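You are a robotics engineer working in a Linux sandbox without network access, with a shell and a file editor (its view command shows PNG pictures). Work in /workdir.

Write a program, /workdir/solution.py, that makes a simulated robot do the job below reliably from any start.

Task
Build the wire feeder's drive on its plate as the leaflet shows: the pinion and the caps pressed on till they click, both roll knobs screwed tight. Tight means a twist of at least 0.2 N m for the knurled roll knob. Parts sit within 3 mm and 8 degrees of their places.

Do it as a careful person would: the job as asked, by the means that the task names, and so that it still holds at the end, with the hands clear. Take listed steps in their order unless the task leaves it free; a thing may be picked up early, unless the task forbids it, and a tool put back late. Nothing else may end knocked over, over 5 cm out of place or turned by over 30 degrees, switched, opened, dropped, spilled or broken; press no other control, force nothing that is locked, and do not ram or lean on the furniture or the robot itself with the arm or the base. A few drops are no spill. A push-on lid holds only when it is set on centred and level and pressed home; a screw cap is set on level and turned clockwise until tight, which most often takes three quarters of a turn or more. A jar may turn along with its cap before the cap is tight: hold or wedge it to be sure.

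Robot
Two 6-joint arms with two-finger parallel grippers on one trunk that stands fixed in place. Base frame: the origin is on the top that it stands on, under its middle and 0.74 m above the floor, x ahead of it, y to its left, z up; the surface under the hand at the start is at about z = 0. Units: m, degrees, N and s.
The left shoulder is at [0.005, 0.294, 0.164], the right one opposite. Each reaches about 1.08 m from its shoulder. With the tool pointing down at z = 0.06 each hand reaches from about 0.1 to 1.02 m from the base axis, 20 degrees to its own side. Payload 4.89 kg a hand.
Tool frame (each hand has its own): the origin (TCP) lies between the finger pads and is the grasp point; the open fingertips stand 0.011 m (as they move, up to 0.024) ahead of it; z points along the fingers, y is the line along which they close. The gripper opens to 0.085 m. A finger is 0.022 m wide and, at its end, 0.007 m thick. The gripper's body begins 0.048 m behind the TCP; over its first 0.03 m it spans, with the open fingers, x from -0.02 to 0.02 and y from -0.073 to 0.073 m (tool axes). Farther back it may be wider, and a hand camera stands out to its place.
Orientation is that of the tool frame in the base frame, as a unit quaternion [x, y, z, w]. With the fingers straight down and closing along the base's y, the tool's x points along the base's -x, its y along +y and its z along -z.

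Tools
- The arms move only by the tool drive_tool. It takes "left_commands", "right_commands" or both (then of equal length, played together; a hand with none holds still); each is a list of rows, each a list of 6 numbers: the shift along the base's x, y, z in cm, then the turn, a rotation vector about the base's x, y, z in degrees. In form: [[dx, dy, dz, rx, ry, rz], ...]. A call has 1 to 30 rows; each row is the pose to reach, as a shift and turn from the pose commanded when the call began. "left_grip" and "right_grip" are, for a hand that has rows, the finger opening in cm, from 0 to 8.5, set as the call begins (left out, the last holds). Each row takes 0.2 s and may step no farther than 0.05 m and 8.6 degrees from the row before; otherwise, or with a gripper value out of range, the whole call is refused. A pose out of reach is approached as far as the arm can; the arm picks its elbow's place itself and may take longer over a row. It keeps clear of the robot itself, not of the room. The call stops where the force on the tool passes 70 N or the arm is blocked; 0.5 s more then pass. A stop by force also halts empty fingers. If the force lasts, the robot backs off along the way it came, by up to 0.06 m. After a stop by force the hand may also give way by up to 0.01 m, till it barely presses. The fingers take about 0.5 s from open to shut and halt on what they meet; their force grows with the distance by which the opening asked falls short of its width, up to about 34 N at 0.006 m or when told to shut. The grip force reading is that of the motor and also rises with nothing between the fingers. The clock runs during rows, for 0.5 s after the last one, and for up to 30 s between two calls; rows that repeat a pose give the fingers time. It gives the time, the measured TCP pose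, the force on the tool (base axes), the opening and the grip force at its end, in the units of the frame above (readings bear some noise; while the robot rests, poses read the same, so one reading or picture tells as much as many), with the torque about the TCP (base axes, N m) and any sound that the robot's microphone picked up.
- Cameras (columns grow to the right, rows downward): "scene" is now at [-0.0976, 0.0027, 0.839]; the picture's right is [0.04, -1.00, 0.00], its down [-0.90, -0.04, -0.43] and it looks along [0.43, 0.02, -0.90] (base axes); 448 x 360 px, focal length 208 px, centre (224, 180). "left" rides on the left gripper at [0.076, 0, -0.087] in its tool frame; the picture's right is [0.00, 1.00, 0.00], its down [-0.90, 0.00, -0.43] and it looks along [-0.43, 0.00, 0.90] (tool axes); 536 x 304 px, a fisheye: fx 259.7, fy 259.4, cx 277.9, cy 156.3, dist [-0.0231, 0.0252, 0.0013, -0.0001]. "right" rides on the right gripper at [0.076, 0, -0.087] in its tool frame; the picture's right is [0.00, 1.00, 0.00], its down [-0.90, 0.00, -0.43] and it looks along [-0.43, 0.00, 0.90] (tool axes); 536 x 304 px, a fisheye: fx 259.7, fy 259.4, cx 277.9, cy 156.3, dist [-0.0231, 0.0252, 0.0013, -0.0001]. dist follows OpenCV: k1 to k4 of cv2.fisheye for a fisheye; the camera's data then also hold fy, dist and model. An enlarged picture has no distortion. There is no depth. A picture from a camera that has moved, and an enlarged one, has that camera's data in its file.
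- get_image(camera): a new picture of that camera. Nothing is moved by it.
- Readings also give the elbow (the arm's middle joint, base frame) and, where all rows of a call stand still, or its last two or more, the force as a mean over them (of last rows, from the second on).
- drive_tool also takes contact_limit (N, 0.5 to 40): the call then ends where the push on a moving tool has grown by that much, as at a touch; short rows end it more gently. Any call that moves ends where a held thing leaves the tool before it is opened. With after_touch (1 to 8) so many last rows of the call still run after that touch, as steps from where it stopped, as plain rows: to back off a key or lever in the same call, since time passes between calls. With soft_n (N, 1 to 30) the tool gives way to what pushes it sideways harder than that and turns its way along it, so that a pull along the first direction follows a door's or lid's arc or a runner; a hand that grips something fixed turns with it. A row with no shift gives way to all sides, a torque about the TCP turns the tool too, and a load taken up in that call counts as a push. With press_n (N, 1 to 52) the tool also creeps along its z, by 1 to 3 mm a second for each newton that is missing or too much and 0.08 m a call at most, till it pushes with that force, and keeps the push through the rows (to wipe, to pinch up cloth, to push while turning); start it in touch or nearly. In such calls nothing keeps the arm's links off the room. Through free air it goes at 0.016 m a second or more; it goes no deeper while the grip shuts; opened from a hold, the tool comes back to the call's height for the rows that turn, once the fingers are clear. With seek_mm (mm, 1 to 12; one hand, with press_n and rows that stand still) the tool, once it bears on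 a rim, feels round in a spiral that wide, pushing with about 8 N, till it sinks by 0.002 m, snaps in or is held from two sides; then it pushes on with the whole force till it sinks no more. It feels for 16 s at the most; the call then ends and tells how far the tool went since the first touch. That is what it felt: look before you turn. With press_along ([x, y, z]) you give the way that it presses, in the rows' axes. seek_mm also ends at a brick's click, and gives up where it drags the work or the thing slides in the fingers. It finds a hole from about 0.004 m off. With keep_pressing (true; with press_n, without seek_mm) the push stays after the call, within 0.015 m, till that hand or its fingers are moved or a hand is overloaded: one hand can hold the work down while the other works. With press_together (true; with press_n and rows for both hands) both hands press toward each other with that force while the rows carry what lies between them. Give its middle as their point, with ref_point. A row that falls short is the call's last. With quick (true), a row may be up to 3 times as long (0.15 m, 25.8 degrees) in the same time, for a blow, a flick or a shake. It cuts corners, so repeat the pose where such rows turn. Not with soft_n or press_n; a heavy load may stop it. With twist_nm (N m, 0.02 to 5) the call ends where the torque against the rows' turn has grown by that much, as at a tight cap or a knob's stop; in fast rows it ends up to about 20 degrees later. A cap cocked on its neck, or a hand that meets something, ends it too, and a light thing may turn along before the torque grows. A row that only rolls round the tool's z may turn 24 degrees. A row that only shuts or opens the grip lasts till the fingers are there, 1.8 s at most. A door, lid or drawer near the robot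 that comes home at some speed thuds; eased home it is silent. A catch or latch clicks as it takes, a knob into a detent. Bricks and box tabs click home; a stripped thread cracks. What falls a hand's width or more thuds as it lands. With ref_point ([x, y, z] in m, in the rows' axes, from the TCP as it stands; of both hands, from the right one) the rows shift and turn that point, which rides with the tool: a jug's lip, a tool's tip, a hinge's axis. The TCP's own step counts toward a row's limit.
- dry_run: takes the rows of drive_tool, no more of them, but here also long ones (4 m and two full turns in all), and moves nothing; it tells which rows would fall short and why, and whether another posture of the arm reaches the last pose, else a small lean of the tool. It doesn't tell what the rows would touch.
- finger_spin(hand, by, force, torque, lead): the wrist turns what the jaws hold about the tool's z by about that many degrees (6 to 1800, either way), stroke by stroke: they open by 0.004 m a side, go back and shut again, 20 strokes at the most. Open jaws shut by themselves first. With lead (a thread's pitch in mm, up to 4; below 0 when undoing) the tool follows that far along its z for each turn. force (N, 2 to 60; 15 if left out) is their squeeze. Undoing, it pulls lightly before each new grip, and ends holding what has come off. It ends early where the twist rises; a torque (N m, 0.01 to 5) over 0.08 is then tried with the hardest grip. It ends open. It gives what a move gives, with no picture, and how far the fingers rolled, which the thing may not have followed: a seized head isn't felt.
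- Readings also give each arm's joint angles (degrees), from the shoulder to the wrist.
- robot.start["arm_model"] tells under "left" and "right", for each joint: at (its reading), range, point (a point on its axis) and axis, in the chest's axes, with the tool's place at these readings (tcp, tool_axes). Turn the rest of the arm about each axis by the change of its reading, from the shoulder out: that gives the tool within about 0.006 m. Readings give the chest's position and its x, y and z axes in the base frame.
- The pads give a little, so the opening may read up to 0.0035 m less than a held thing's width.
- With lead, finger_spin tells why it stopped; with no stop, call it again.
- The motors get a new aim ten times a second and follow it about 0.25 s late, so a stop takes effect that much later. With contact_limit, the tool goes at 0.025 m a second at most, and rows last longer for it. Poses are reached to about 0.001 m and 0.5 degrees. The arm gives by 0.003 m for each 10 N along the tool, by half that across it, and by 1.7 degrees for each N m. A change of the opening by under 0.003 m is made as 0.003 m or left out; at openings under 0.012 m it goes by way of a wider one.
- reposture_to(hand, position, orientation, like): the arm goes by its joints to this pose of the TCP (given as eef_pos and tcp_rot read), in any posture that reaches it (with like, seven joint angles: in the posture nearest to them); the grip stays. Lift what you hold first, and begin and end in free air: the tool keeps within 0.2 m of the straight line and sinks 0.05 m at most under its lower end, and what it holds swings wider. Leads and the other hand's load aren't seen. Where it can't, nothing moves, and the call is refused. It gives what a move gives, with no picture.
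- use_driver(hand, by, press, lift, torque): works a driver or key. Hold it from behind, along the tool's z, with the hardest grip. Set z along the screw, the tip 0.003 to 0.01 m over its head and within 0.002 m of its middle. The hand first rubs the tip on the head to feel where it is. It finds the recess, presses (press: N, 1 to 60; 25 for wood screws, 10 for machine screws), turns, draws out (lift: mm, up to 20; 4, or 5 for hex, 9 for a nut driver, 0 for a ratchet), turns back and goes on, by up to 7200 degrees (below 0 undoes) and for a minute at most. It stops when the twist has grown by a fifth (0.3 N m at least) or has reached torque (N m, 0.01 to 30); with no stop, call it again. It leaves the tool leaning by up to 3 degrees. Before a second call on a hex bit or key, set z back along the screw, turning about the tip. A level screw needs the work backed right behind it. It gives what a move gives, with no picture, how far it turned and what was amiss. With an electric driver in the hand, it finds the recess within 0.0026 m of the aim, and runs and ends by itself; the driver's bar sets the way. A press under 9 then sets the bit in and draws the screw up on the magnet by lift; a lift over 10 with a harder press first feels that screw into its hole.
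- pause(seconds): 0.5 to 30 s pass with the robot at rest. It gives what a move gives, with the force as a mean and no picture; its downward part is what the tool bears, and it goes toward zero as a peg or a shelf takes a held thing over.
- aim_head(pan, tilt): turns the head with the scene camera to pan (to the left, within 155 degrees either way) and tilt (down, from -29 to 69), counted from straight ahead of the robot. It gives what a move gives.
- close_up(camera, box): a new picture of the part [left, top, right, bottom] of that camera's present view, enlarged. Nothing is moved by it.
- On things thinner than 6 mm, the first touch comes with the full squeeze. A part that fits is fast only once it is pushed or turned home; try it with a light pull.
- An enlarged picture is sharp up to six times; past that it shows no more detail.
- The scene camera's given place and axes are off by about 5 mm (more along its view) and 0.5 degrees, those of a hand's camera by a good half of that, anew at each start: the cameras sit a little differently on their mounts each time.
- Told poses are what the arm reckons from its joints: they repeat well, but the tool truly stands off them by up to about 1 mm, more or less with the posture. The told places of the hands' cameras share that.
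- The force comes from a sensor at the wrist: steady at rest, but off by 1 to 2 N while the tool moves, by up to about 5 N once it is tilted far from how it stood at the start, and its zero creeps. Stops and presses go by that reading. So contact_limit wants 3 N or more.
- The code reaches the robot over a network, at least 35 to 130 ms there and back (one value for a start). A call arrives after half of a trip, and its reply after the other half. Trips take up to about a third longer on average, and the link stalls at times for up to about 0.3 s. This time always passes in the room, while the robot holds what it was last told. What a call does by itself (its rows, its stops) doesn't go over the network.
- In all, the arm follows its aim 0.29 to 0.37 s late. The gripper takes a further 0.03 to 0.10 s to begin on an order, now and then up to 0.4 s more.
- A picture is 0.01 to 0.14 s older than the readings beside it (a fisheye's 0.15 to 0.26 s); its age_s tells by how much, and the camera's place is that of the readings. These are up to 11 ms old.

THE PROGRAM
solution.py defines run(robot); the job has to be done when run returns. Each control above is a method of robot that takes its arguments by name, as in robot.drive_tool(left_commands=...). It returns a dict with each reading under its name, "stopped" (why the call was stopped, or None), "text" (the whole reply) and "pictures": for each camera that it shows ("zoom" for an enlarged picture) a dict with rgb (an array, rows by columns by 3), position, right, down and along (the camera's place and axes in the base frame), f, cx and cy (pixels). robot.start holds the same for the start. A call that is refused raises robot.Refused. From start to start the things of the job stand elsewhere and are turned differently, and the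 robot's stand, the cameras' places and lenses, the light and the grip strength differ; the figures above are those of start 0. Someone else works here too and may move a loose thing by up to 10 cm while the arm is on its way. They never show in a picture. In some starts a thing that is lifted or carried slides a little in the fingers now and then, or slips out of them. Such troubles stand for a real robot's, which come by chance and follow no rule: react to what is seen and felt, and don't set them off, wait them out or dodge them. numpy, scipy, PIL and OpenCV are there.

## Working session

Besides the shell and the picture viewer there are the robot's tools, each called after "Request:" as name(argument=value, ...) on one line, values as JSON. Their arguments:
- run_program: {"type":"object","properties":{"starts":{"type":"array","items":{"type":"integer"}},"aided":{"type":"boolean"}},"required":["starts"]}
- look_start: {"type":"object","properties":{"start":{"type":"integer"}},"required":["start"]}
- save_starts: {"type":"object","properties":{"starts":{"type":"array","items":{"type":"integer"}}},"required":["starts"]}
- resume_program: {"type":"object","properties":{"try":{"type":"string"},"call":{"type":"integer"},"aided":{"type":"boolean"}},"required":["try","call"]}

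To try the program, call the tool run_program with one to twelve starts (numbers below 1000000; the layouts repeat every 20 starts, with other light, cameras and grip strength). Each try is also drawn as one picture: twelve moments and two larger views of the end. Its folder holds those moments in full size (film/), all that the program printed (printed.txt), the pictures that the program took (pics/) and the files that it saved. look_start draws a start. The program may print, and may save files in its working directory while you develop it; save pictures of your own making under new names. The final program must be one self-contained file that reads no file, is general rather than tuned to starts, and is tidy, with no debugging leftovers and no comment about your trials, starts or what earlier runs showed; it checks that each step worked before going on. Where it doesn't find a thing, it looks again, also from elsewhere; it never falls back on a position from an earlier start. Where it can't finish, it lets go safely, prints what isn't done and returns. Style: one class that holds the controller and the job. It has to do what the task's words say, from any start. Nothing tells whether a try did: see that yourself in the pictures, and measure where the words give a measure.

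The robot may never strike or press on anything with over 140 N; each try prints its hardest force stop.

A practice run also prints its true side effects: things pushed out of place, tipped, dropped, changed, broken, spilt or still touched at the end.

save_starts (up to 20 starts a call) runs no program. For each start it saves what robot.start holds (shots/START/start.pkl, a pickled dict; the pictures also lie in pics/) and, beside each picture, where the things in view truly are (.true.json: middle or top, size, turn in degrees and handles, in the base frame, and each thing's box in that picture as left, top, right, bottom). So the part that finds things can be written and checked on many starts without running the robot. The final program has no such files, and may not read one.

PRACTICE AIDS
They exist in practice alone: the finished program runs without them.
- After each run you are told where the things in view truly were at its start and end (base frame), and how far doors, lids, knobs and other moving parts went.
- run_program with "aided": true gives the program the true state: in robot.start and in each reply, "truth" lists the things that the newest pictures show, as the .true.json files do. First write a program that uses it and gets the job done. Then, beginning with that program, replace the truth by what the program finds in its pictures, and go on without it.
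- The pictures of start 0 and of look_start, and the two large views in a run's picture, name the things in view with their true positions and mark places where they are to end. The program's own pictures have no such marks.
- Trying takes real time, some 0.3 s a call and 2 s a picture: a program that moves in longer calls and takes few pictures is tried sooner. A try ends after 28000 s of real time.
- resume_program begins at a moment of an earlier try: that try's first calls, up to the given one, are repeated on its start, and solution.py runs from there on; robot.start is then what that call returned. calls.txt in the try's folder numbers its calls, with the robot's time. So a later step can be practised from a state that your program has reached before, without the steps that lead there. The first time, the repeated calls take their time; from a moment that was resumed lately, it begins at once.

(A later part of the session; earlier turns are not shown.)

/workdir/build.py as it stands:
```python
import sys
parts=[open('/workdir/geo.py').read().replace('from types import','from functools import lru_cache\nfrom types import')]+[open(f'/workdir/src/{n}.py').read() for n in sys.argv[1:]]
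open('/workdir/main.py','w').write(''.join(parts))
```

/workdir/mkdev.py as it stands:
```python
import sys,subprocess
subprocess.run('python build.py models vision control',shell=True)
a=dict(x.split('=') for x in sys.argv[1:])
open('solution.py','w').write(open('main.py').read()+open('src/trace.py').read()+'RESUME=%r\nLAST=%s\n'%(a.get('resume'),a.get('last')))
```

View /workdir/tmp/a.png

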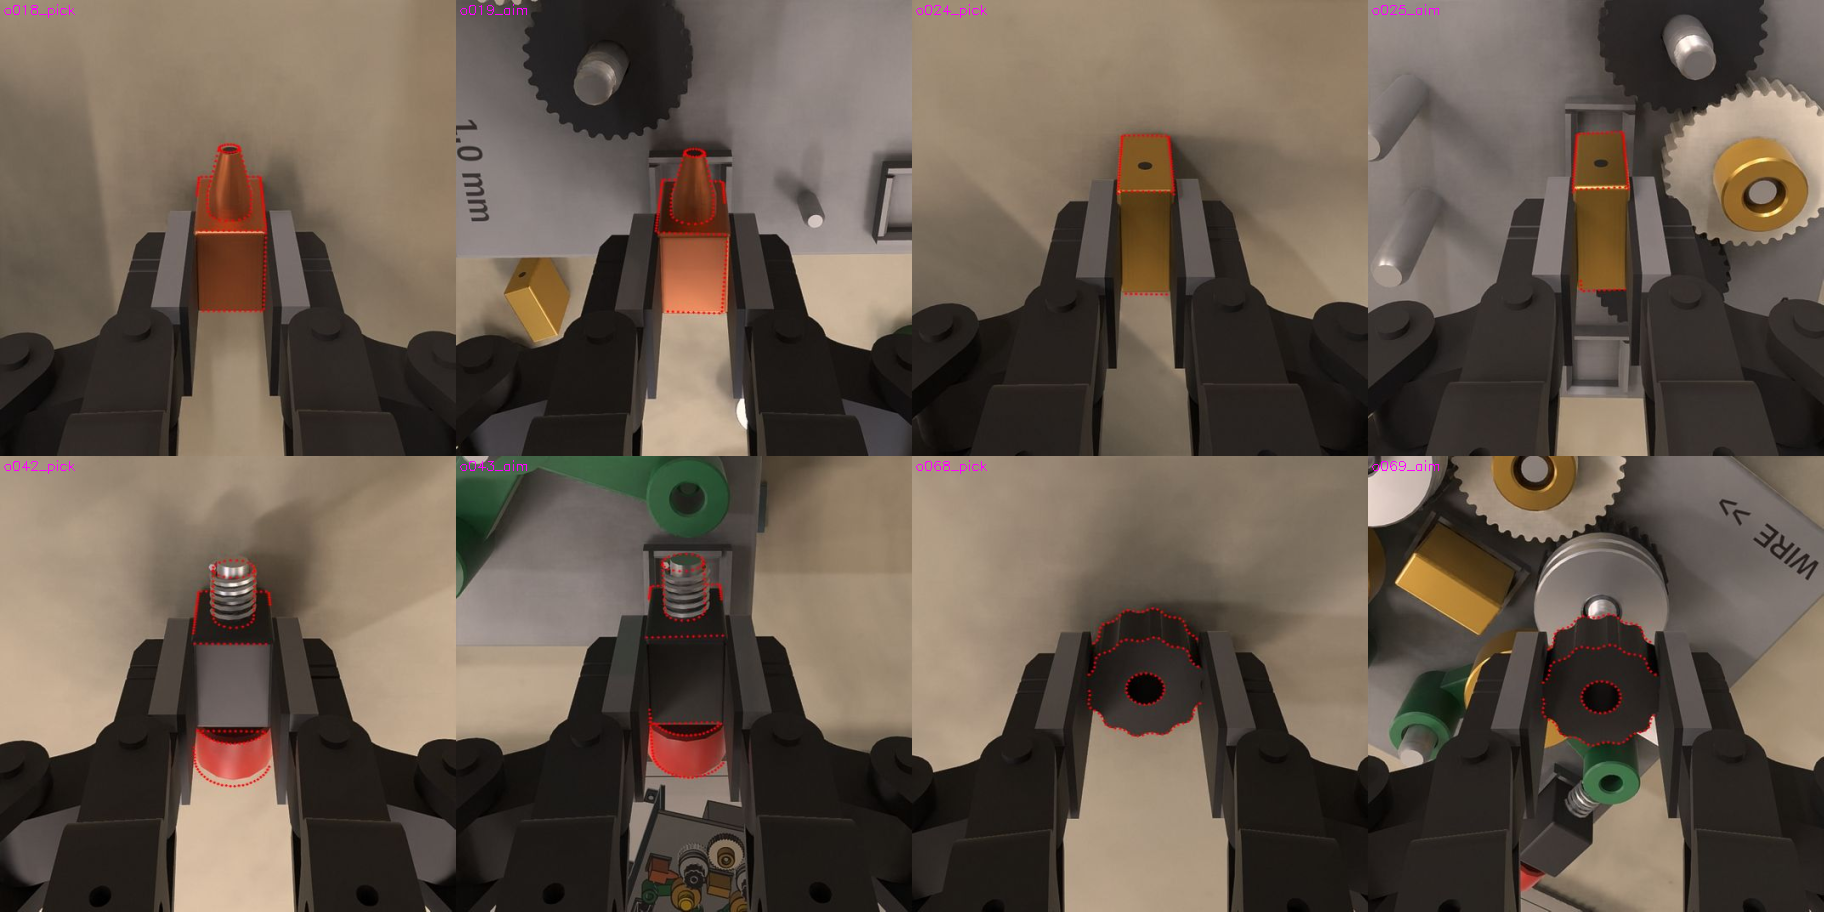

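```bash
cd /workdir && wc -l geo.py src/*.py build.py mkdev.py && cat geo.py
```

```text
  333 geo.py
  590 src/control.py
  177 src/models.py
   80 src/trace.py
  128 src/vision.py
    3 build.py
    4 mkdev.py
 1315 total
from types import SimpleNamespace as Record

import cv2
import numpy as np
from scipy.spatial.transform import Rotation

MM = 0.001


def pose(position=(0, 0, 0), rotation=None):
    matrix = np.eye(4)
    matrix[:3, 3] = position
    if rotation is not None:
        matrix[:3, :3] = rotation
    return matrix


def turn(axis, degrees):
    return Rotation.from_euler(axis, degrees, degrees=True).as_matrix()


def flat(x, y, z, yaw=0.0):
    return pose((x, y, z), turn("z", yaw))


def yaw_of(frame):
    return np.degrees(np.arctan2(frame[1, 0], frame[0, 0]))


def moved(frame, points):
    return np.asarray(points, float) @ frame[:3, :3].T + frame[:3, 3]


def inverse(frame):
    return pose(-frame[:3, :3].T @ frame[:3, 3], frame[:3, :3].T)


def spun(frame, yaws, about=(0, 0, 0)):
    """The frame, turned by each yaw round the vertical through one of its points."""
    pivot = moved(frame, about)
    return [flat(*pivot, yaw) @ pose(-pivot) @ frame for yaw in yaws]


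def nudged(frame, step):
    """The frame after a shift (m) and a turn (rad), both in its own axes."""
    return frame @ pose(step[:3], Rotation.from_rotvec(step[3:]).as_matrix())


def unit(vectors):
    return vectors / (np.linalg.norm(vectors, axis=-1, keepdims=True) + 1e-12)


def loft(*rings):
    """A convex solid through parallel rings of corners (mm), with its faces and edges."""
    rings = np.array(rings, float) * MM
    corners, ahead = rings.reshape(-1, 3), np.roll(rings, -1, 1)
    middle = corners.mean(0)
    sides = unit(np.cross((ahead - rings)[1:], np.diff(rings, axis=0)))
    sides *= np.sign(np.sum(sides * (rings[:-1] - middle), 2, keepdims=True))
    cap = np.broadcast_to(unit(rings[-1].mean(0) - rings[0].mean(0)), rings[:1].shape)
    bands = np.concatenate([-cap, sides, cap])
    edges = np.concatenate([np.stack([rings[:-1], rings[1:], sides, np.roll(sides, 1, 1)], 2),
                            np.stack([rings, ahead, bands[:-1], bands[1:]], 2)]).reshape(-1, 4, 3)
    normals = np.vstack([sides.reshape(-1, 3), -cap[0, 0], cap[0, 0]])
    return [Record(edges=edges, normals=normals, offsets=(corners @ normals.T).max(0), corners=corners,
                   middle=middle, radius=np.linalg.norm(corners - middle, axis=1).max())]


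def ring(centre, radius, axis=2, count=36):
    angles = np.arange(count) * 2 * np.pi / count
    circle = np.stack([np.cos(angles), np.sin(angles), 0 * angles], 1) * radius
    return np.roll(circle, axis + 1, 1) + centre


def post(x, y, *profile):
    """An upright solid of revolution through (height, radius) pairs."""
    return loft(*[ring((x, y, z), radius, count=36 if profile[0][1] > 7 else 20) for z, radius in profile])


def rod(axis, height, *profile):
    """A lying solid of revolution along x or y through (place, radius) pairs."""
    return loft(*[ring(np.eye(3)[axis] * place + (0, 0, height), radius, axis, 20) for place, radius in profile])


def rectangle(x0, x1, y0, y1, z, inset=0.0):
    return [(x0 + inset, y0 + inset, z), (x1 - inset, y0 + inset, z), (x1 - inset, y1 - inset, z),
            (x0 + inset, y1 - inset, z)]


def block(x0, x1, y0, y1, z0, z1):
    return loft(rectangle(x0, x1, y0, y1, z0), rectangle(x0, x1, y0, y1, z1))


def bore(x, y, z, radius):
    """The rim of a hole in a top face: edges without a solid."""
    rim = ring((x, y, z), radius, count=24) * MM
    up = np.broadcast_to((0, 0, 1.0), rim.shape)
    return [Record(edges=np.stack([rim, np.roll(rim, -1, 0), up, -up], 1), normals=None)]


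def toothed(foot, top, radius, depth, teeth):
    """A wheel as the wavy outlines of its faces round a core that hides what lies behind it."""
    angles = np.arange(teeth * 6) * np.pi / (3 * teeth)
    reach = (radius + depth / 2 * np.cos(teeth * angles)) * MM
    pieces = post(0, 0, (foot, radius - depth / 2), (top, radius - depth / 2))
    pieces[0].edges = pieces[0].edges[:0]
    for z, sign in ((top, 1.0), (foot, -1.0)):
        rim = np.stack([reach * np.cos(angles), reach * np.sin(angles), 0 * angles + z * MM], 1)
        faces = np.broadcast_to((0, 0, sign), rim.shape), unit(rim * (1, 1, 0))
        pieces.append(Record(edges=np.stack([rim, np.roll(rim, -1, 0), *faces], 1), normals=None))
    return pieces


def shape(pieces, spacing):
    """Solids plus points sampled along all their edges."""
    edges = np.concatenate([piece.edges for piece in pieces])
    span = edges[:, 1] - edges[:, 0]
    counts = np.maximum(1, np.round(np.linalg.norm(span, axis=1) / (spacing * MM))).astype(int)
    index = np.repeat(np.arange(len(edges)), counts)
    share = np.concatenate([(np.arange(n) + 0.5) / n for n in counts])
    faces = edges[index, 2:]
    return Record(solids=[piece for piece in pieces if piece.normals is not None],
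                  points=edges[index, 0] + span[index] * share[:, None], tangents=unit(span[index]), faces=faces,
                  crease=np.sum(faces[:, 0] * faces[:, 1], 1) < 0.8)


def hidden(points, eye, bodies, margin=-0.25 * MM):
    """Which points are hidden from the eye by the (shape, pose) bodies."""
    result = np.zeros(len(points), bool)
    for body, frame in bodies:
        back = inverse(frame)
        start, end = moved(back, points), moved(back, eye)
        ray = end - start
        length2 = np.sum(ray * ray, 1)
        for solid in body.solids:
            share = np.clip(np.sum((solid.middle - start) * ray, 1) / length2, 0, 1)
            gap = np.linalg.norm(start + ray * share[:, None] - solid.middle, axis=1)
            near = np.flatnonzero((gap < solid.radius + margin) & ~result)
            if len(near):
                room = solid.offsets + margin - start[near] @ solid.normals.T
                rate = ray[near] @ solid.normals.T
                crossing = room / np.where(np.abs(rate) < 1e-12, 1e-12, rate)
                enters = np.where(rate <= -1e-12, crossing, 0).max(1)
                leaves = np.where(rate > -1e-12, crossing, 1).min(1)
                result[near] = enters < leaves
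    return result


def view_of(picture):
    frame = pose(picture["position"], np.array([picture["right"], picture["down"], picture["along"]]).T)
    frame[:3, :3] = Rotation.from_matrix(frame[:3, :3]).as_matrix()
    lens = np.array(picture["dist"]) if picture.get("model") == "fisheye" else None
    return Record(frame=frame, focal=np.array([picture["f"], picture.get("fy", picture["f"])]),
                  centre=np.array([picture["cx"], picture["cy"]]) - 0.5, lens=lens,
                  rgb=np.asarray(picture["rgb"]), cache={})


def pixels(view, points, frame=None):
    local = moved(inverse(view.frame if frame is None else frame), points)
    plane = local[..., :2] / np.maximum(local[..., 2:], 1e-3)
    if view.lens is not None:
        radius = np.linalg.norm(plane, axis=-1, keepdims=True) + 1e-12
        angle = np.arctan(radius)
        plane = plane / radius * angle * np.polyval(np.r_[view.lens[::-1], 1], angle ** 2)
    return plane * view.focal + view.centre


def landing(view, places, height):
    """Where the rays through these pixels of an enlarged picture reach that height."""
    plane = (places - view.centre) / view.focal
    rays = np.concatenate([plane, np.ones_like(plane[..., :1])], -1) @ view.frame[:3, :3].T
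    return view.frame[:3, 3] + rays * (height - view.frame[2, 3]) / np.minimum(rays[..., 2:], -1e-3)


def coarser(view, point, size):
    """The view, shrunk till a pixel covers that size (m) at the point."""
    factor = min(1.0, pixel_size(view, point) / size)
    rgb = cv2.resize(view.rgb, None, fx=factor, fy=factor, interpolation=cv2.INTER_AREA)
    return Record(frame=view.frame, focal=view.focal * factor, centre=(view.centre + 0.5) * factor - 0.5, lens=None,
                  rgb=rgb, cache={})


def silhouette(view, bodies):
    mask = np.zeros(view.rgb.shape[:2], np.uint8)
    for body, frame in bodies:
        for solid in body.solids:
            corners = moved(frame, solid.corners)
            if moved(inverse(view.frame), corners)[:, 2].min() > 0.005:
                cv2.fillConvexPoly(mask, cv2.convexHull(np.round(pixels(view, corners) * 4).astype(np.int32)), 1, shift=2)
    return mask


def inside(view, places, border=3):
    height, width = view.rgb.shape[:2]
    return np.all((places > border) & (places < (width - 1 - border, height - 1 - border)), -1)


def sample(image, places):
    places = np.ascontiguousarray(places, np.float32)
    return cv2.remap(image, places, None, cv2.INTER_LINEAR, borderMode=cv2.BORDER_REPLICATE)


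def toned(view, blur):
    """The picture, blurred, on a scale on which dark and bright edges count alike."""
    if blur not in view.cache:
        view.cache[blur] = cv2.GaussianBlur(np.log(view.rgb.astype(np.float32) + 25), (0, 0), blur)
    return view.cache[blur]


def contour(view, body, frame, others=()):
    """Indices of the body's edge points that the view should show."""
    eye = view.frame[:3, 3]
    facing = np.einsum("nkj,nj->nk", body.faces, moved(inverse(frame), eye) - body.points) > 0
    index = np.flatnonzero((facing[:, 0] != facing[:, 1]) | (body.crease & facing[:, 0]))
    index = index[inside(view, pixels(view, moved(frame, body.points[index])))]
    index = index[~hidden(moved(frame, body.points[index]), eye, [(body, frame)])]
    return index[~hidden(moved(frame, body.points[index]), eye, others, 0.8 * MM)]


def edge_axes(view, body, frame, index):
    """Pixels of edge points, with the edge's direction and normal in the picture."""
    places = pixels(view, moved(frame, body.points[index]))
    along = unit(pixels(view, moved(frame, body.points[index] + body.tangents[index] * 0.1 * MM)) - places)
    return places, along, along[:, ::-1] * (1, -1)


def pixel_size(view, point):
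    return np.linalg.norm(point - view.frame[:3, 3]) / view.focal[0]


def find_edges(view, body, frame, reach, others=()):
    """For each visible edge point, the best picture edge within reach (m) across it."""
    index = contour(view, body, frame, others)
    if len(index) < 4:
        return None
    places, along, across = edge_axes(view, body, frame, index)
    size = pixel_size(view, moved(frame, body.points[index].mean(0)))
    half = int(max(3, np.ceil(reach / size)))
    steps, taps = np.arange(-half - 1, half + 2), np.linspace(-1, 1, 5) * max(1.0, 0.7 * MM / size)
    grid = places[:, None] + across[:, None] * steps[:, None]
    profile = np.mean([sample(toned(view, 1.0), grid + along[:, None] * tap) for tap in taps], 0)
    slope = np.linalg.norm(profile[:, 2:] - profile[:, :-2], axis=2)
    peak = (slope[:, 1:-1] >= slope[:, 2:]) & (slope[:, 1:-1] > slope[:, :-2])
    merit = np.sqrt(slope[:, 1:-1]) * peak * np.exp(-0.5 * (steps[2:-2] / (0.7 * half)) ** 2)
    best, rows = merit.argmax(1) + 1, np.arange(len(index))
    before, top, after = (slope[rows, best + k] for k in (-1, 0, 1))
    offset = steps[best + 1] + np.clip(0.5 * (before - after) / (before - 2 * top + after - 1e-9), -1, 1)
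    weight = top ** 2 / (top ** 2 + 0.06 ** 2) * (merit.max(1) > 0)
    return Record(view=view, index=index, points=body.points[index], across=across, weight=weight, size=size,
                  found=places + across * offset[:, None])


def misfit(match, frame, camera=None):
    """How far (m) the model's edges lie from the matched picture edges."""
    places = pixels(match.view, moved(frame, match.points), camera)
    return np.sum((places - match.found) * match.across, 1) * match.size


def solve(residuals, weights, start, spread, noise):
    """Robust least squares that keeps each unknown within about its spread of zero; gives values and errors."""
    values, spread = np.array(start, float), np.asarray(spread, float)
    base = residuals(values)
    slopes = np.stack([(residuals(values + 1e-6 * row) - base) / 1e-6 for row in np.eye(len(values))], 1) * spread
    change = np.zeros(len(values))
    for widen in (4, 3, 2, 1.5, 1, 1, 1, 1):
        error = base + slopes @ change
        gain = weights / (1 + (error / (noise * widen)) ** 2) ** 2 / (4 * noise) ** 2
        normal = slopes.T @ (slopes * gain[:, None]) + np.eye(len(values))
        change -= np.linalg.solve(normal, slopes.T @ (gain * error) + values / spread + change)
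    return values + change * spread, np.sqrt(np.diag(np.linalg.inv(normal))) * spread


def edge_field(view, blur):
    """Per pixel, the edge direction as a doubled angle, of length near 1 where there is a clear edge."""
    if ("field", blur) not in view.cache:
        image = toned(view, blur)
        gx, gy = (cv2.Sobel(image, cv2.CV_32F, *order) * blur / 8 for order in ((1, 0), (0, 1)))
        xx, yy, xy = (gx * gx).sum(2), (gy * gy).sum(2), (gx * gy).sum(2)
        view.cache["field", blur] = np.dstack([xx - yy, 2 * xy]) / (xx + yy + 0.03 ** 2)[..., None]
    return view.cache["field", blur]


def agreement(view, blur, places, across):
    field = sample(edge_field(view, blur), places)
    return field[..., 0] * (across[:, 0] ** 2 - across[:, 1] ** 2) + field[..., 1] * 2 * across[:, 0] * across[:, 1]


def search(view, body, trials, reach, step, others=(), axes=np.eye(3)[:2]):
    """The pose, among the trial poses shifted along the axes within reach, whose edges agree best with the picture."""
    blur = float(np.clip(round(0.6 * step / pixel_size(view, trials[0][:3, 3])), 1, 8))
    line = np.arange(-round(reach / step), round(reach / step) + 1) * step
    shifts = np.stack(np.meshgrid(*[line] * len(axes)), -1).reshape(-1, len(axes))
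    shifts = shifts[np.linalg.norm(shifts, axis=1) <= reach + step / 2]
    best, best_score = trials[0], 0.0
    for trial in trials:
        index = contour(view, body, trial, others)
        if len(index) < 16:
            continue
        index = index[np.linspace(0, len(index) - 1, min(len(index), 300)).astype(int)]
        places, _, across = edge_axes(view, body, trial, index)
        points = moved(trial, body.points[index])
        slopes = np.array([pixels(view, points + axis * MM) - places for axis in axes]) / MM
        scores = agreement(view, blur, places + np.tensordot(shifts, slopes, 1), across).mean(1)
        if scores.max() > best_score:
            best, best_score = pose(shifts[scores.argmax()] @ axes) @ trial, scores.max()
    return best, best_score


def fit(view, body, frame, spread, reaches, others=(), basis=None):
    """Refines a pose on the picture's edges; spread (mm, degrees, in the basis) tells how far off it may be."""
    basis = pose(frame[:3, 3]) if basis is None else basis
    relative = inverse(basis) @ frame
    spread, values = np.r_[np.array(spread[:3]) * MM, np.radians(spread[3:])] + 1e-7, np.zeros(6)
    for reach in reaches:
        match = find_edges(view, body, nudged(basis, values) @ relative, reach * MM, others)
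        if match is None:
            return frame, 0.0
        values, _ = solve(lambda step: misfit(match, nudged(basis, step) @ relative), match.weight, values, spread,
                          max(0.2 * reach * MM, 0.15 * MM, 0.5 * match.size))
    frame = nudged(basis, values) @ relative
    close = np.abs(misfit(match, frame)) < max(0.45 * MM, 0.8 * match.size)
    return frame, float(np.mean(close * match.weight))


def distance(points, bodies, least=0.02):
    """A lower bound, up to least, on the distance from the points to the bodies; below zero where they cut in."""
    for body, frame in bodies:
        local = moved(inverse(frame), points)
        for solid in body.solids:
            near = local[np.linalg.norm(local - solid.middle, axis=1) < solid.radius + least]
            if len(near):
                least = min(least, (near @ solid.normals.T - solid.offsets).max(1).min())
    return least
```

```bash
cd /workdir && cat src/models.py
```

```text
def pocket(x, y, half_x, half_y):
    wall = [(0, 0), (3.05, 0), (3.05, 5), (1.45, 5), (0, 2.5)]
    pieces = []
    for side in (1, -1):
        pieces += loft(*[[(x + side * (half_x + out), y + end * (half_y + 3.05), z) for out, z in wall]
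                         for end in (1, -1)])
        pieces += loft(*[[(x + end * half_x, y + side * (half_y + out), z) for out, z in wall] for end in (1, -1)])
    return pieces


def pin(x, y, foot, top, radius, lead, tip):
    return post(x, y, (foot, radius), (top - lead, radius), (top, tip))


def plate_shape():
    rounding = ((-10, 1.5), (-9.55, 0.45), (-8.5, 0), (-1.5, 0), (-0.45, 0.45), (0, 1.5))
    pieces = loft(*[rectangle(-101.1, 101.1, -80.9, 80.9, z, inset) for z, inset in rounding])
    pieces += pin(0, MOTOR_Y, 0, 19.9, 4.95, 2.3, 3.5) + pocket(0, WIRE_Y, 14.25, 6.3)
    for side in (1, -1):
        pieces += pin(side * SHAFT[0], SHAFT[1], 0, 24.2, 4.95, 2.5, 4)
        pieces += pin(side * SHAFT[0], SHAFT[1], 24.2, 32.35, 4, 1.75, 2.95)
        pieces += pin(side * PIVOT[0], PIVOT[1], 0, 32.85, 4.95, 2.3, 3.5)
        pieces += pin(side * STOP[0], STOP[1], 0, 11.95, 2.97, 1.6, 1.95)
        pieces += pocket(side * GUIDE_X, WIRE_Y, 11.28, 8.28)
        pieces += pocket(side * TENSIONER[0], TENSIONER[1], 9.3, 12.25)
    return shape(pieces, 2.0)


def disc(radius, foot, top, hole):
    return post(0, 0, (foot, radius), (top, radius)) + bore(0, 0, top, hole)


def cap(radius):
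    return post(0, 0, (0, radius), (11.8, radius), (13.2, 0.6 * radius), (14, 0.15 * radius))


def nosed_guide():
    return block(-10.75, 10.75, -7.8, 7.8, 0, 25.8) + rod(0, 17, (10.75, 4.9), (15, 4.9), (26, 2.2))


def tensioner():
    return (block(-8.7, 8.7, -11.75, 11.75, 0, 23.75) + rod(1, 12.7, (-24, 4.6), (-11.75, 4.6))
            + rod(1, 12.7, (11.75, 3.5), (16.5, 3.5)) + rod(1, 12.7, (16.5, 10), (29.9, 10)))


def lever(side):
    """A pressure arm, with its origin under the roll's axle."""
    pieces = post(0, 0, (0, 11.4), (10, 11.4)) + pin(0, 0, 10, 32.85, 4, 2.3, 2.8)
    for centre, top, hole in ((PIVOT, 23.25, 5.27), (STOP, 19.2, 3.87)):
        end = np.subtract(centre, AXLE) * (side, 1)
        across = unit(end)[::-1] * (7.35, -7.35)
        pieces += post(*end, (0, 9.9), (top, 9.9)) + bore(*end, top, hole)
        pieces += loft(*[[(*corner, z) for corner in (across, end + across, end - across, -across)] for z in (0, 8.95)])
    return pieces


def lever_grips(side):
    pivot, stop = (np.subtract(centre, AXLE) * (side, 1) for centre in (PIVOT, STOP))
    return [grip(8, 14), grip(20, 11.5, at=pivot), grip(20, 10.5, at=stop)]


def grip(width, tips, at=(0, 0), closing=None):
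    """Where to hold a part (mm): its width there, the fingertips' height, and for flat sides the closing line."""
    return Record(width=width * MM, tips=tips * MM, at=np.array(at) * MM, closing=closing)


def kind(name, pieces, palette, spot, grips, symmetry=None, fastening=None, detail=None, teeth=1):
    """A kind of part.

    palette gives the least share of its colours in a picture, and spot (mm) the middle and radius of the first one.
    symmetry is the turn after which it is the same, None for a round one; detail is its shape with the teeth.
    """
    body = shape(pieces, 1.2)
    corners = np.vstack([solid.corners for solid in body.solids])
    middle = (corners.min(0) + corners.max(0)) / 2
    return Record(name=name, body=body, looks=[body] + ([shape(detail, 1.2)] if detail else []), teeth=teeth, palette=palette,
                  spot=np.array(spot[:3]) * MM, spot_radius=spot[3] * MM, grips=grips, symmetry=symmetry,
                  fastening=fastening, corners=corners, middle=middle,
                  radius=np.linalg.norm(corners - middle, axis=1).max())


def seat(part, x, y, z, entry, yaw=0):
    """A part's place on the plate; entry is how high above it the part first meets its pin or pocket (mm)."""
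    where = "" if x == 0 or part.name.split()[0] in ("left", "right", "inlet", "outlet") else "left " if x < 0 else "right "
    return Record(kind=part, name=where + part.name, frame=flat(x * MM, y * MM, z * MM, yaw), entry=entry * MM)


def tip_reach(opening):
    """How far the fingertips stand ahead of the TCP at this opening."""
    return np.sqrt(0.0575 ** 2 - (opening / 2 - 0.0057) ** 2) - 0.033


@lru_cache(None)
def hand_shape(opening_mm):
    """The fingers (first) and the rest of the hand, in the tool frame."""
    half, tip = opening_mm / 2, tip_reach(opening_mm * MM) / MM
    fingers, rest = [], []
    for side in (1, -1):
        for x, inner, outer, low, high in ((11.2, 0, 7.5, 0, 38), (11.2, 7, 13.5, 5.5, 42)):
            fingers += block(-x, x, side * (half + inner), side * (half + outer), tip - high, tip - low)
        fingers += loft(rectangle(-15, 15, side * (half + 1), side * (half + 15), tip - 38),
                        rectangle(-16, 16, side * (half + 1), side * (half + 32), tip - 45))
        rest += loft(rectangle(-16, 16, side * (half + 1), side * (half + 32), tip - 45),
                     rectangle(-20, 20, side * 5, side * 71, tip - 85))
        rest += block(-20, 20, 0, side * 71, -100, tip - 85)
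    rest += post(0, 0, (-250, 42), (-100, 42)) + block(-55, -28, -17, 17, -125, -84)
    camera = block(62, 99, -22, 22, -122, -84)
    return shape(fingers, 2.5), shape(fingers + rest, 6), shape(fingers + rest + camera, 5)


def upper_arm_shape(side, elbow):
    """An arm from its shoulder to its elbow (mm ahead and up), in a frame that turns with the first joint."""
    pieces = loft(ring((0, -side * 138, 164), 64), ring((elbow[0], -side * 138, elbow[1]), 64))
    for ahead, up in ((0, 164), elbow):
        pieces += loft(ring((ahead, side * 60, up), 68, 1), ring((ahead, -side * 212, up), 68, 1))
    return shape(pieces, 50)


BENCH = np.array([(0.04, -0.62), (0.68, 0.62)])

# The plate's frame (mm): origin in the middle of its top, x along the wire, y toward the leaflet.
PLATE_HEIGHT = 66 * MM
MOTOR_Y, WIRE_Y, GUIDE_X = -50.0, -8.37, 79.33
SHAFT, AXLE, PIVOT = (37.67, -28.2), (37.7, 11.4), (17.85, 43.15)
STOP, TENSIONER = (81.3, 25.35), (81.35, 61.1)
PLATE = plate_shape()
PLATE_STAND = shape(block(-97, 97, -77, 77, -66, -10) + block(-115, 115, 46, 66, -66, -59)
                    + block(-115, 115, -66, -46, -66, -59), 20)

TABLE = shape(block(-500, 1000, -900, 900, -50, 0), 500)
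ARM_FOOT = shape(post(0, 0, (0, 80), (25, 80), (235, 66)), 50)
MAST = shape(post(25, 0, (0, 62), (40, 62)) + block(-20, 62, -28, 28, 0, 210), 20)
LEAFLET = shape(loft(*[[(x, 0.5045 * along + 0.86 * back, 0.8634 * along - 0.5 * back)
                        for x, along in ((-211, 1), (211, 1), (211, 302), (-211, 302))] for back in (0, 3)]), 4)

# Logarithms of red and blue over green, less those of the table top.
HUES = {"table": (0, 0), "pale": (-0.04, 0.11), "black": (-0.04, 0.11), "brass": (0.2, -0.6), "yellow": (0.11, -1.1),
        "copper": (0.45, -0.32), "red": (0.8, 0.05), "green": (-0.5, -0.18), "blue": (-0.5, 0.75)}
LABEL = {colour: index for index, colour in enumerate(HUES)}

GUIDE_GRIPS = [grip(16, 12, closing=90), grip(37, 10, at=(7.6, 0), closing=0)]
PINION = kind("motor pinion", post(0, 0, (0, 23.2), (10, 23.2)) + disc(10.85, 10, 21.65, 5.3),
              {"brass": 0.08}, (0, 0, 18, 10), [grip(22, 11.5)], fastening="press",
              detail=toothed(0, 10, 23.2, 1.8, 36) + disc(10.85, 10, 21.65, 5.3), teeth=36)
GEAR = kind("roll gear", disc(19.7, 0, 10, 5.27), {"black": 0.6}, (0, 0, 7, 19), [grip(39, 2.5)],
            detail=toothed(0, 10, 19.7, 1.8, 30) + bore(0, 0, 10, 5.27), teeth=30)
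INLET = kind("inlet guide", nosed_guide(), {"pale": 0.6}, (2, 0, 14, 11), GUIDE_GRIPS, 360)
CENTRE = kind("centre guide", block(-13.6, 13.6, -5.8, 5.8, 0, 26.7), {"brass": 0.4}, (0, 0, 13, 10),
              [grip(12, 13, closing=90), grip(28, 13, closing=0)], 180)
OUTLET = kind("outlet guide", nosed_guide(), {"copper": 0.5}, (2, 0, 14, 11), GUIDE_GRIPS, 360)
LEFT_ARM = kind("left pressure arm", lever(-1), {"green": 0.5}, (-7, 14, 8, 24), lever_grips(-1), 360)
RIGHT_ARM = kind("right pressure arm", lever(1), {"green": 0.5}, (7, 14, 8, 24), lever_grips(1), 360)
SPRING = kind("spring tensioner", tensioner(), {"red": 0.12, "black": 0.2}, (0, 23, 13, 8),
              [grip(18, 9, closing=0), grip(56, 6, at=(0, 3), closing=90)], 360)
FEED_ROLL = kind("feed roll", disc(19.25, 0.4, 13.55, 5.27), {"pale": 0.6}, (0, 0, 10, 19), [grip(38.5, 4)])
PRESSURE_ROLL = kind("pressure roll", disc(19, 0.3, 13.55, 4.27), {"brass": 0.25}, (0, 0, 8, 19), [grip(38, 5.5)])
KNOB = kind("roll knob", post(0, 0, (0, 8.6), (4.5, 8.6)) + disc(13.1, 4.5, 17.8, 4.27), {"black": 0.6},
            (0, 0, 12, 13), [grip(27, 6.5)], fastening="screw", teeth=12,
            detail=post(0, 0, (0, 8.6), (4.5, 8.6)) + toothed(4.5, 17.8, 13.05, 1.2, 12) + bore(0, 0, 17.8, 4.27))
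AXLE_CAP = kind("axle cap", cap(9.87), {"yellow": 0.2, "brass": 0}, (0, 0, 8, 10), [grip(20, 2.5)], fastening="press")
PIVOT_CAP = kind("pivot cap", cap(8.4), {"blue": 0.5}, (0, 0, 8, 8), [grip(17, 2.5)], fastening="press")
KINDS = [PINION, GEAR, INLET, CENTRE, OUTLET, LEFT_ARM, RIGHT_ARM, SPRING, FEED_ROLL, PRESSURE_ROLL, KNOB, AXLE_CAP,
         PIVOT_CAP]

# The leaflet's steps 2 to 11.
SEATS = [seat(PINION, 0, MOTOR_Y, 0, 20),
         *[seat(GEAR, side * SHAFT[0], SHAFT[1], 0, 32.4) for side in (-1, 1)],
         seat(OUTLET, GUIDE_X, WIRE_Y, 0, 5, 180), seat(CENTRE, 0, WIRE_Y, 0, 5), seat(INLET, -GUIDE_X, WIRE_Y, 0, 5),
         seat(LEFT_ARM, -AXLE[0], AXLE[1], 0, 33), seat(RIGHT_ARM, *AXLE, 0, 33),
         *[seat(SPRING, side * TENSIONER[0], TENSIONER[1], 0, 12) for side in (-1, 1)],
         *[seat(FEED_ROLL, side * SHAFT[0], SHAFT[1], 10, 22.4) for side in (-1, 1)],
         *[seat(PRESSURE_ROLL, side * AXLE[0], AXLE[1], 10, 23) for side in (-1, 1)],
         *[seat(KNOB, side * SHAFT[0], SHAFT[1], 24, 8.4) for side in (-1, 1)],
         *[seat(AXLE_CAP, side * AXLE[0], AXLE[1], 24, 9) for side in (-1, 1)],
         *[seat(PIVOT_CAP, side * PIVOT[0], PIVOT[1], 24, 9) for side in (-1, 1)]]
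```

```bash
cd /workdir && cat src/vision.py
```

```text
def colour_labels(view, free):
    """For each pixel, the colour of HUES that it is nearest to, taking the bulk of the free pixels as table."""
    light = cv2.GaussianBlur(np.log(view.rgb.astype(np.float32) + 8), (0, 0), 0.8)
    light -= np.median(light[free], 0)
    hue = light[..., (0, 2)] - light[..., 1:2]
    labels = np.linalg.norm(hue[..., None, :] - list(HUES.values()), axis=-1).argmin(-1)
    labels[(labels <= LABEL["pale"]) & (light.mean(2) < np.where(labels == LABEL["pale"], -0.45, -0.9))] = LABEL["black"]
    return labels


def on_mask(view, mask, points):
    places = pixels(view, points)
    within = inside(view, places)
    columns, rows = (places * within[:, None]).astype(int).T
    return within & mask[rows, columns]


def shown(view, free, part_kind, frame):
    """The share of a part that falls on the free pixels of a view."""
    return on_mask(view, free, moved(frame, part_kind.body.points)).mean()


def colour_support(view, labels, free, part_kind, frame):
    """From 0 to 1, how well the colours in and round the part's outline suit its kind."""
    mask = silhouette(view, [(part_kind.body, frame)])
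    inner = labels[(cv2.erode(mask, None) > 0) & free]
    outer = labels[(cv2.dilate(mask, None, iterations=5) > cv2.dilate(mask, None, iterations=2)) & free]
    if min(len(inner), len(outer)) < 10 or shown(view, free, part_kind, frame) < 0.75:
        return 0.0
    share = np.bincount(inner, minlength=len(HUES)) / len(inner)
    own = [LABEL[colour] for colour in part_kind.palette]
    foreign = sum(share[label] for label in range(LABEL["brass"], len(HUES)) if label not in own)
    spill = np.mean(outer == own[0]) * (1 if own[0] >= LABEL["brass"] else 0.4)
    enough = min(1, *((share[own] + 0.01) / (np.array(list(part_kind.palette.values())) + 0.01)))
    return enough * (1 - spill) * np.clip(1.4 - 2 * foreign, 0, 1)


def colour_peaks(mask, radius):
    """The pixels round which a patch of about that radius (pixels) has much of the mask."""
    density = cv2.GaussianBlur(mask.astype(np.float32), (0, 0), 0.6 * radius)
    peaks = (density == cv2.dilate(density, None, iterations=int(radius))) & (density > 0.14)
    rows, columns = np.nonzero(peaks)
    return np.stack([columns, rows], 1)[np.argsort(-density[rows, columns])[:8]]


def middle_of(part):
    return moved(part.frame, part.kind.middle)


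def clash(part, other):
    gap = np.linalg.norm(middle_of(part) - middle_of(other))
    if gap > part.kind.radius + other.kind.radius:
        return False
    return (gap < (0.024 if part.kind is other.kind else 0.012)
            or distance(moved(part.frame, part.kind.body.points), [(other.kind.body, other.frame)]) < -2.5 * MM)


def distinct(parts):
    """The parts, without those that stand where an earlier one does."""
    kept = []
    for part in parts:
        if not any(clash(part, other) for other in kept):
            kept.append(part)
    return kept


def trials_round(part_kind, frame, body):
    """Turns of a part that a fine search has to try: a few degrees either way, or across one tooth."""
    if part_kind.symmetry:
        return spun(frame, np.linspace(-6, 6, 7), part_kind.middle)
    return [frame] if body is part_kind.body else spun(frame, np.arange(5) * 72 / part_kind.teeth)


def bench_pixels(view, screens):
    """The pixels of an enlarged picture that look at the bench past the screens, which are known bodies."""
    ground = landing(view, np.moveaxis(np.indices(view.rgb.shape[:2])[::-1], 0, -1), 0)
    on_bench = np.all((ground[..., :2] > BENCH[0]) & (ground[..., :2] < BENCH[1]), -1)
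    return on_bench & (cv2.dilate(silhouette(view, screens), None) == 0)


def spot_parts(view, free, screens):
    """The parts that stand on the free pixels of a view, best first."""
    if free.sum() < 500:
        return []
    size = pixel_size(view, landing(view, view.centre, 0))
    labels = colour_labels(view, free)
    sharp = np.linalg.norm(edge_field(view, 1.0), axis=2) > 0.6
    busy = free & (cv2.dilate(sharp.astype(np.uint8), None, iterations=int(0.007 / size)) > 0)
    parts = []
    for part_kind in KINDS:
        yaws = np.arange(0, part_kind.symmetry or 1, min(15, 0.36 / part_kind.radius))
        for place in colour_peaks(busy & (labels == LABEL[next(iter(part_kind.palette))]), part_kind.spot_radius / size):
            start = pose(landing(view, place, part_kind.spot[2]) - part_kind.spot)
            frame, score = search(view, part_kind.body, spun(start, yaws, part_kind.spot),
                                  0.004 + 0.6 * part_kind.spot_radius, 0.002, screens)
            if score > 0.15:
                frame, score = max((search(view, body, trials_round(part_kind, frame, body), 0.002, 0.0007, screens)
                                    for body in part_kind.looks), key=lambda result: result[1])
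                parts.append(Record(kind=part_kind, frame=frame,
                                    score=score * colour_support(view, labels, free, part_kind, frame)))
    return distinct(sorted((part for part in parts if part.score > 0.45), key=lambda part: -part.score))


def locate(view, part_kind, frame, reach, spread, others, basis=None, axes=np.eye(3)[:2]):
    """The exact pose of a part that is within reach of this one along the axes, and how well it fits."""
    starts, body = [frame], part_kind.looks[-1]
    if reach > 2 * MM:
        trials = trials_round(part_kind, frame, part_kind.body)
        starts.append(search(coarser(view, frame[:3, 3], 0.7 * MM), part_kind.body, trials, reach, 1.5 * MM, others, axes)[0])
    starts = [search(view, body, trials_round(part_kind, start, body), 2 * MM, 0.5 * MM, others, axes)[0] for start in starts]
    return max((fit(view, body, start, spread, (1.2, 0.8, 0.6), others, basis) for start in starts), key=lambda result: result[1])


def find_plate(view, reach):
    trials = spun(flat(0.33, 0, PLATE_HEIGHT, -90), np.arange(-36, 37, 3))
    frame, _ = search(view, PLATE, trials, reach, 2 * pixel_size(view, trials[0][:3, 3]))
    frame, _ = search(view, PLATE, spun(frame, np.arange(-3, 3.1)), 0.008, 0.001)
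    return fit(view, PLATE, frame, (5, 5, 0, 0, 0, 2), (3, 2, 2))


def find_leaflet(view, plate):
    """The leaflet stands behind the plate and faces the same way, more or less."""
    trials = [trial for x in np.arange(-0.24, 0.25, 0.08)
              for trial in spun(plate @ flat(x, 0.19, -PLATE_HEIGHT), np.arange(-24, 25, 2))]
    frame, _ = search(view, LEAFLET, trials, 0.08, 0.004, [(PLATE_STAND, plate)])
    return search(view, LEAFLET, spun(frame, np.arange(-2, 2.1, 0.5)), 0.012, 0.001, [(PLATE_STAND, plate)])[0]
```

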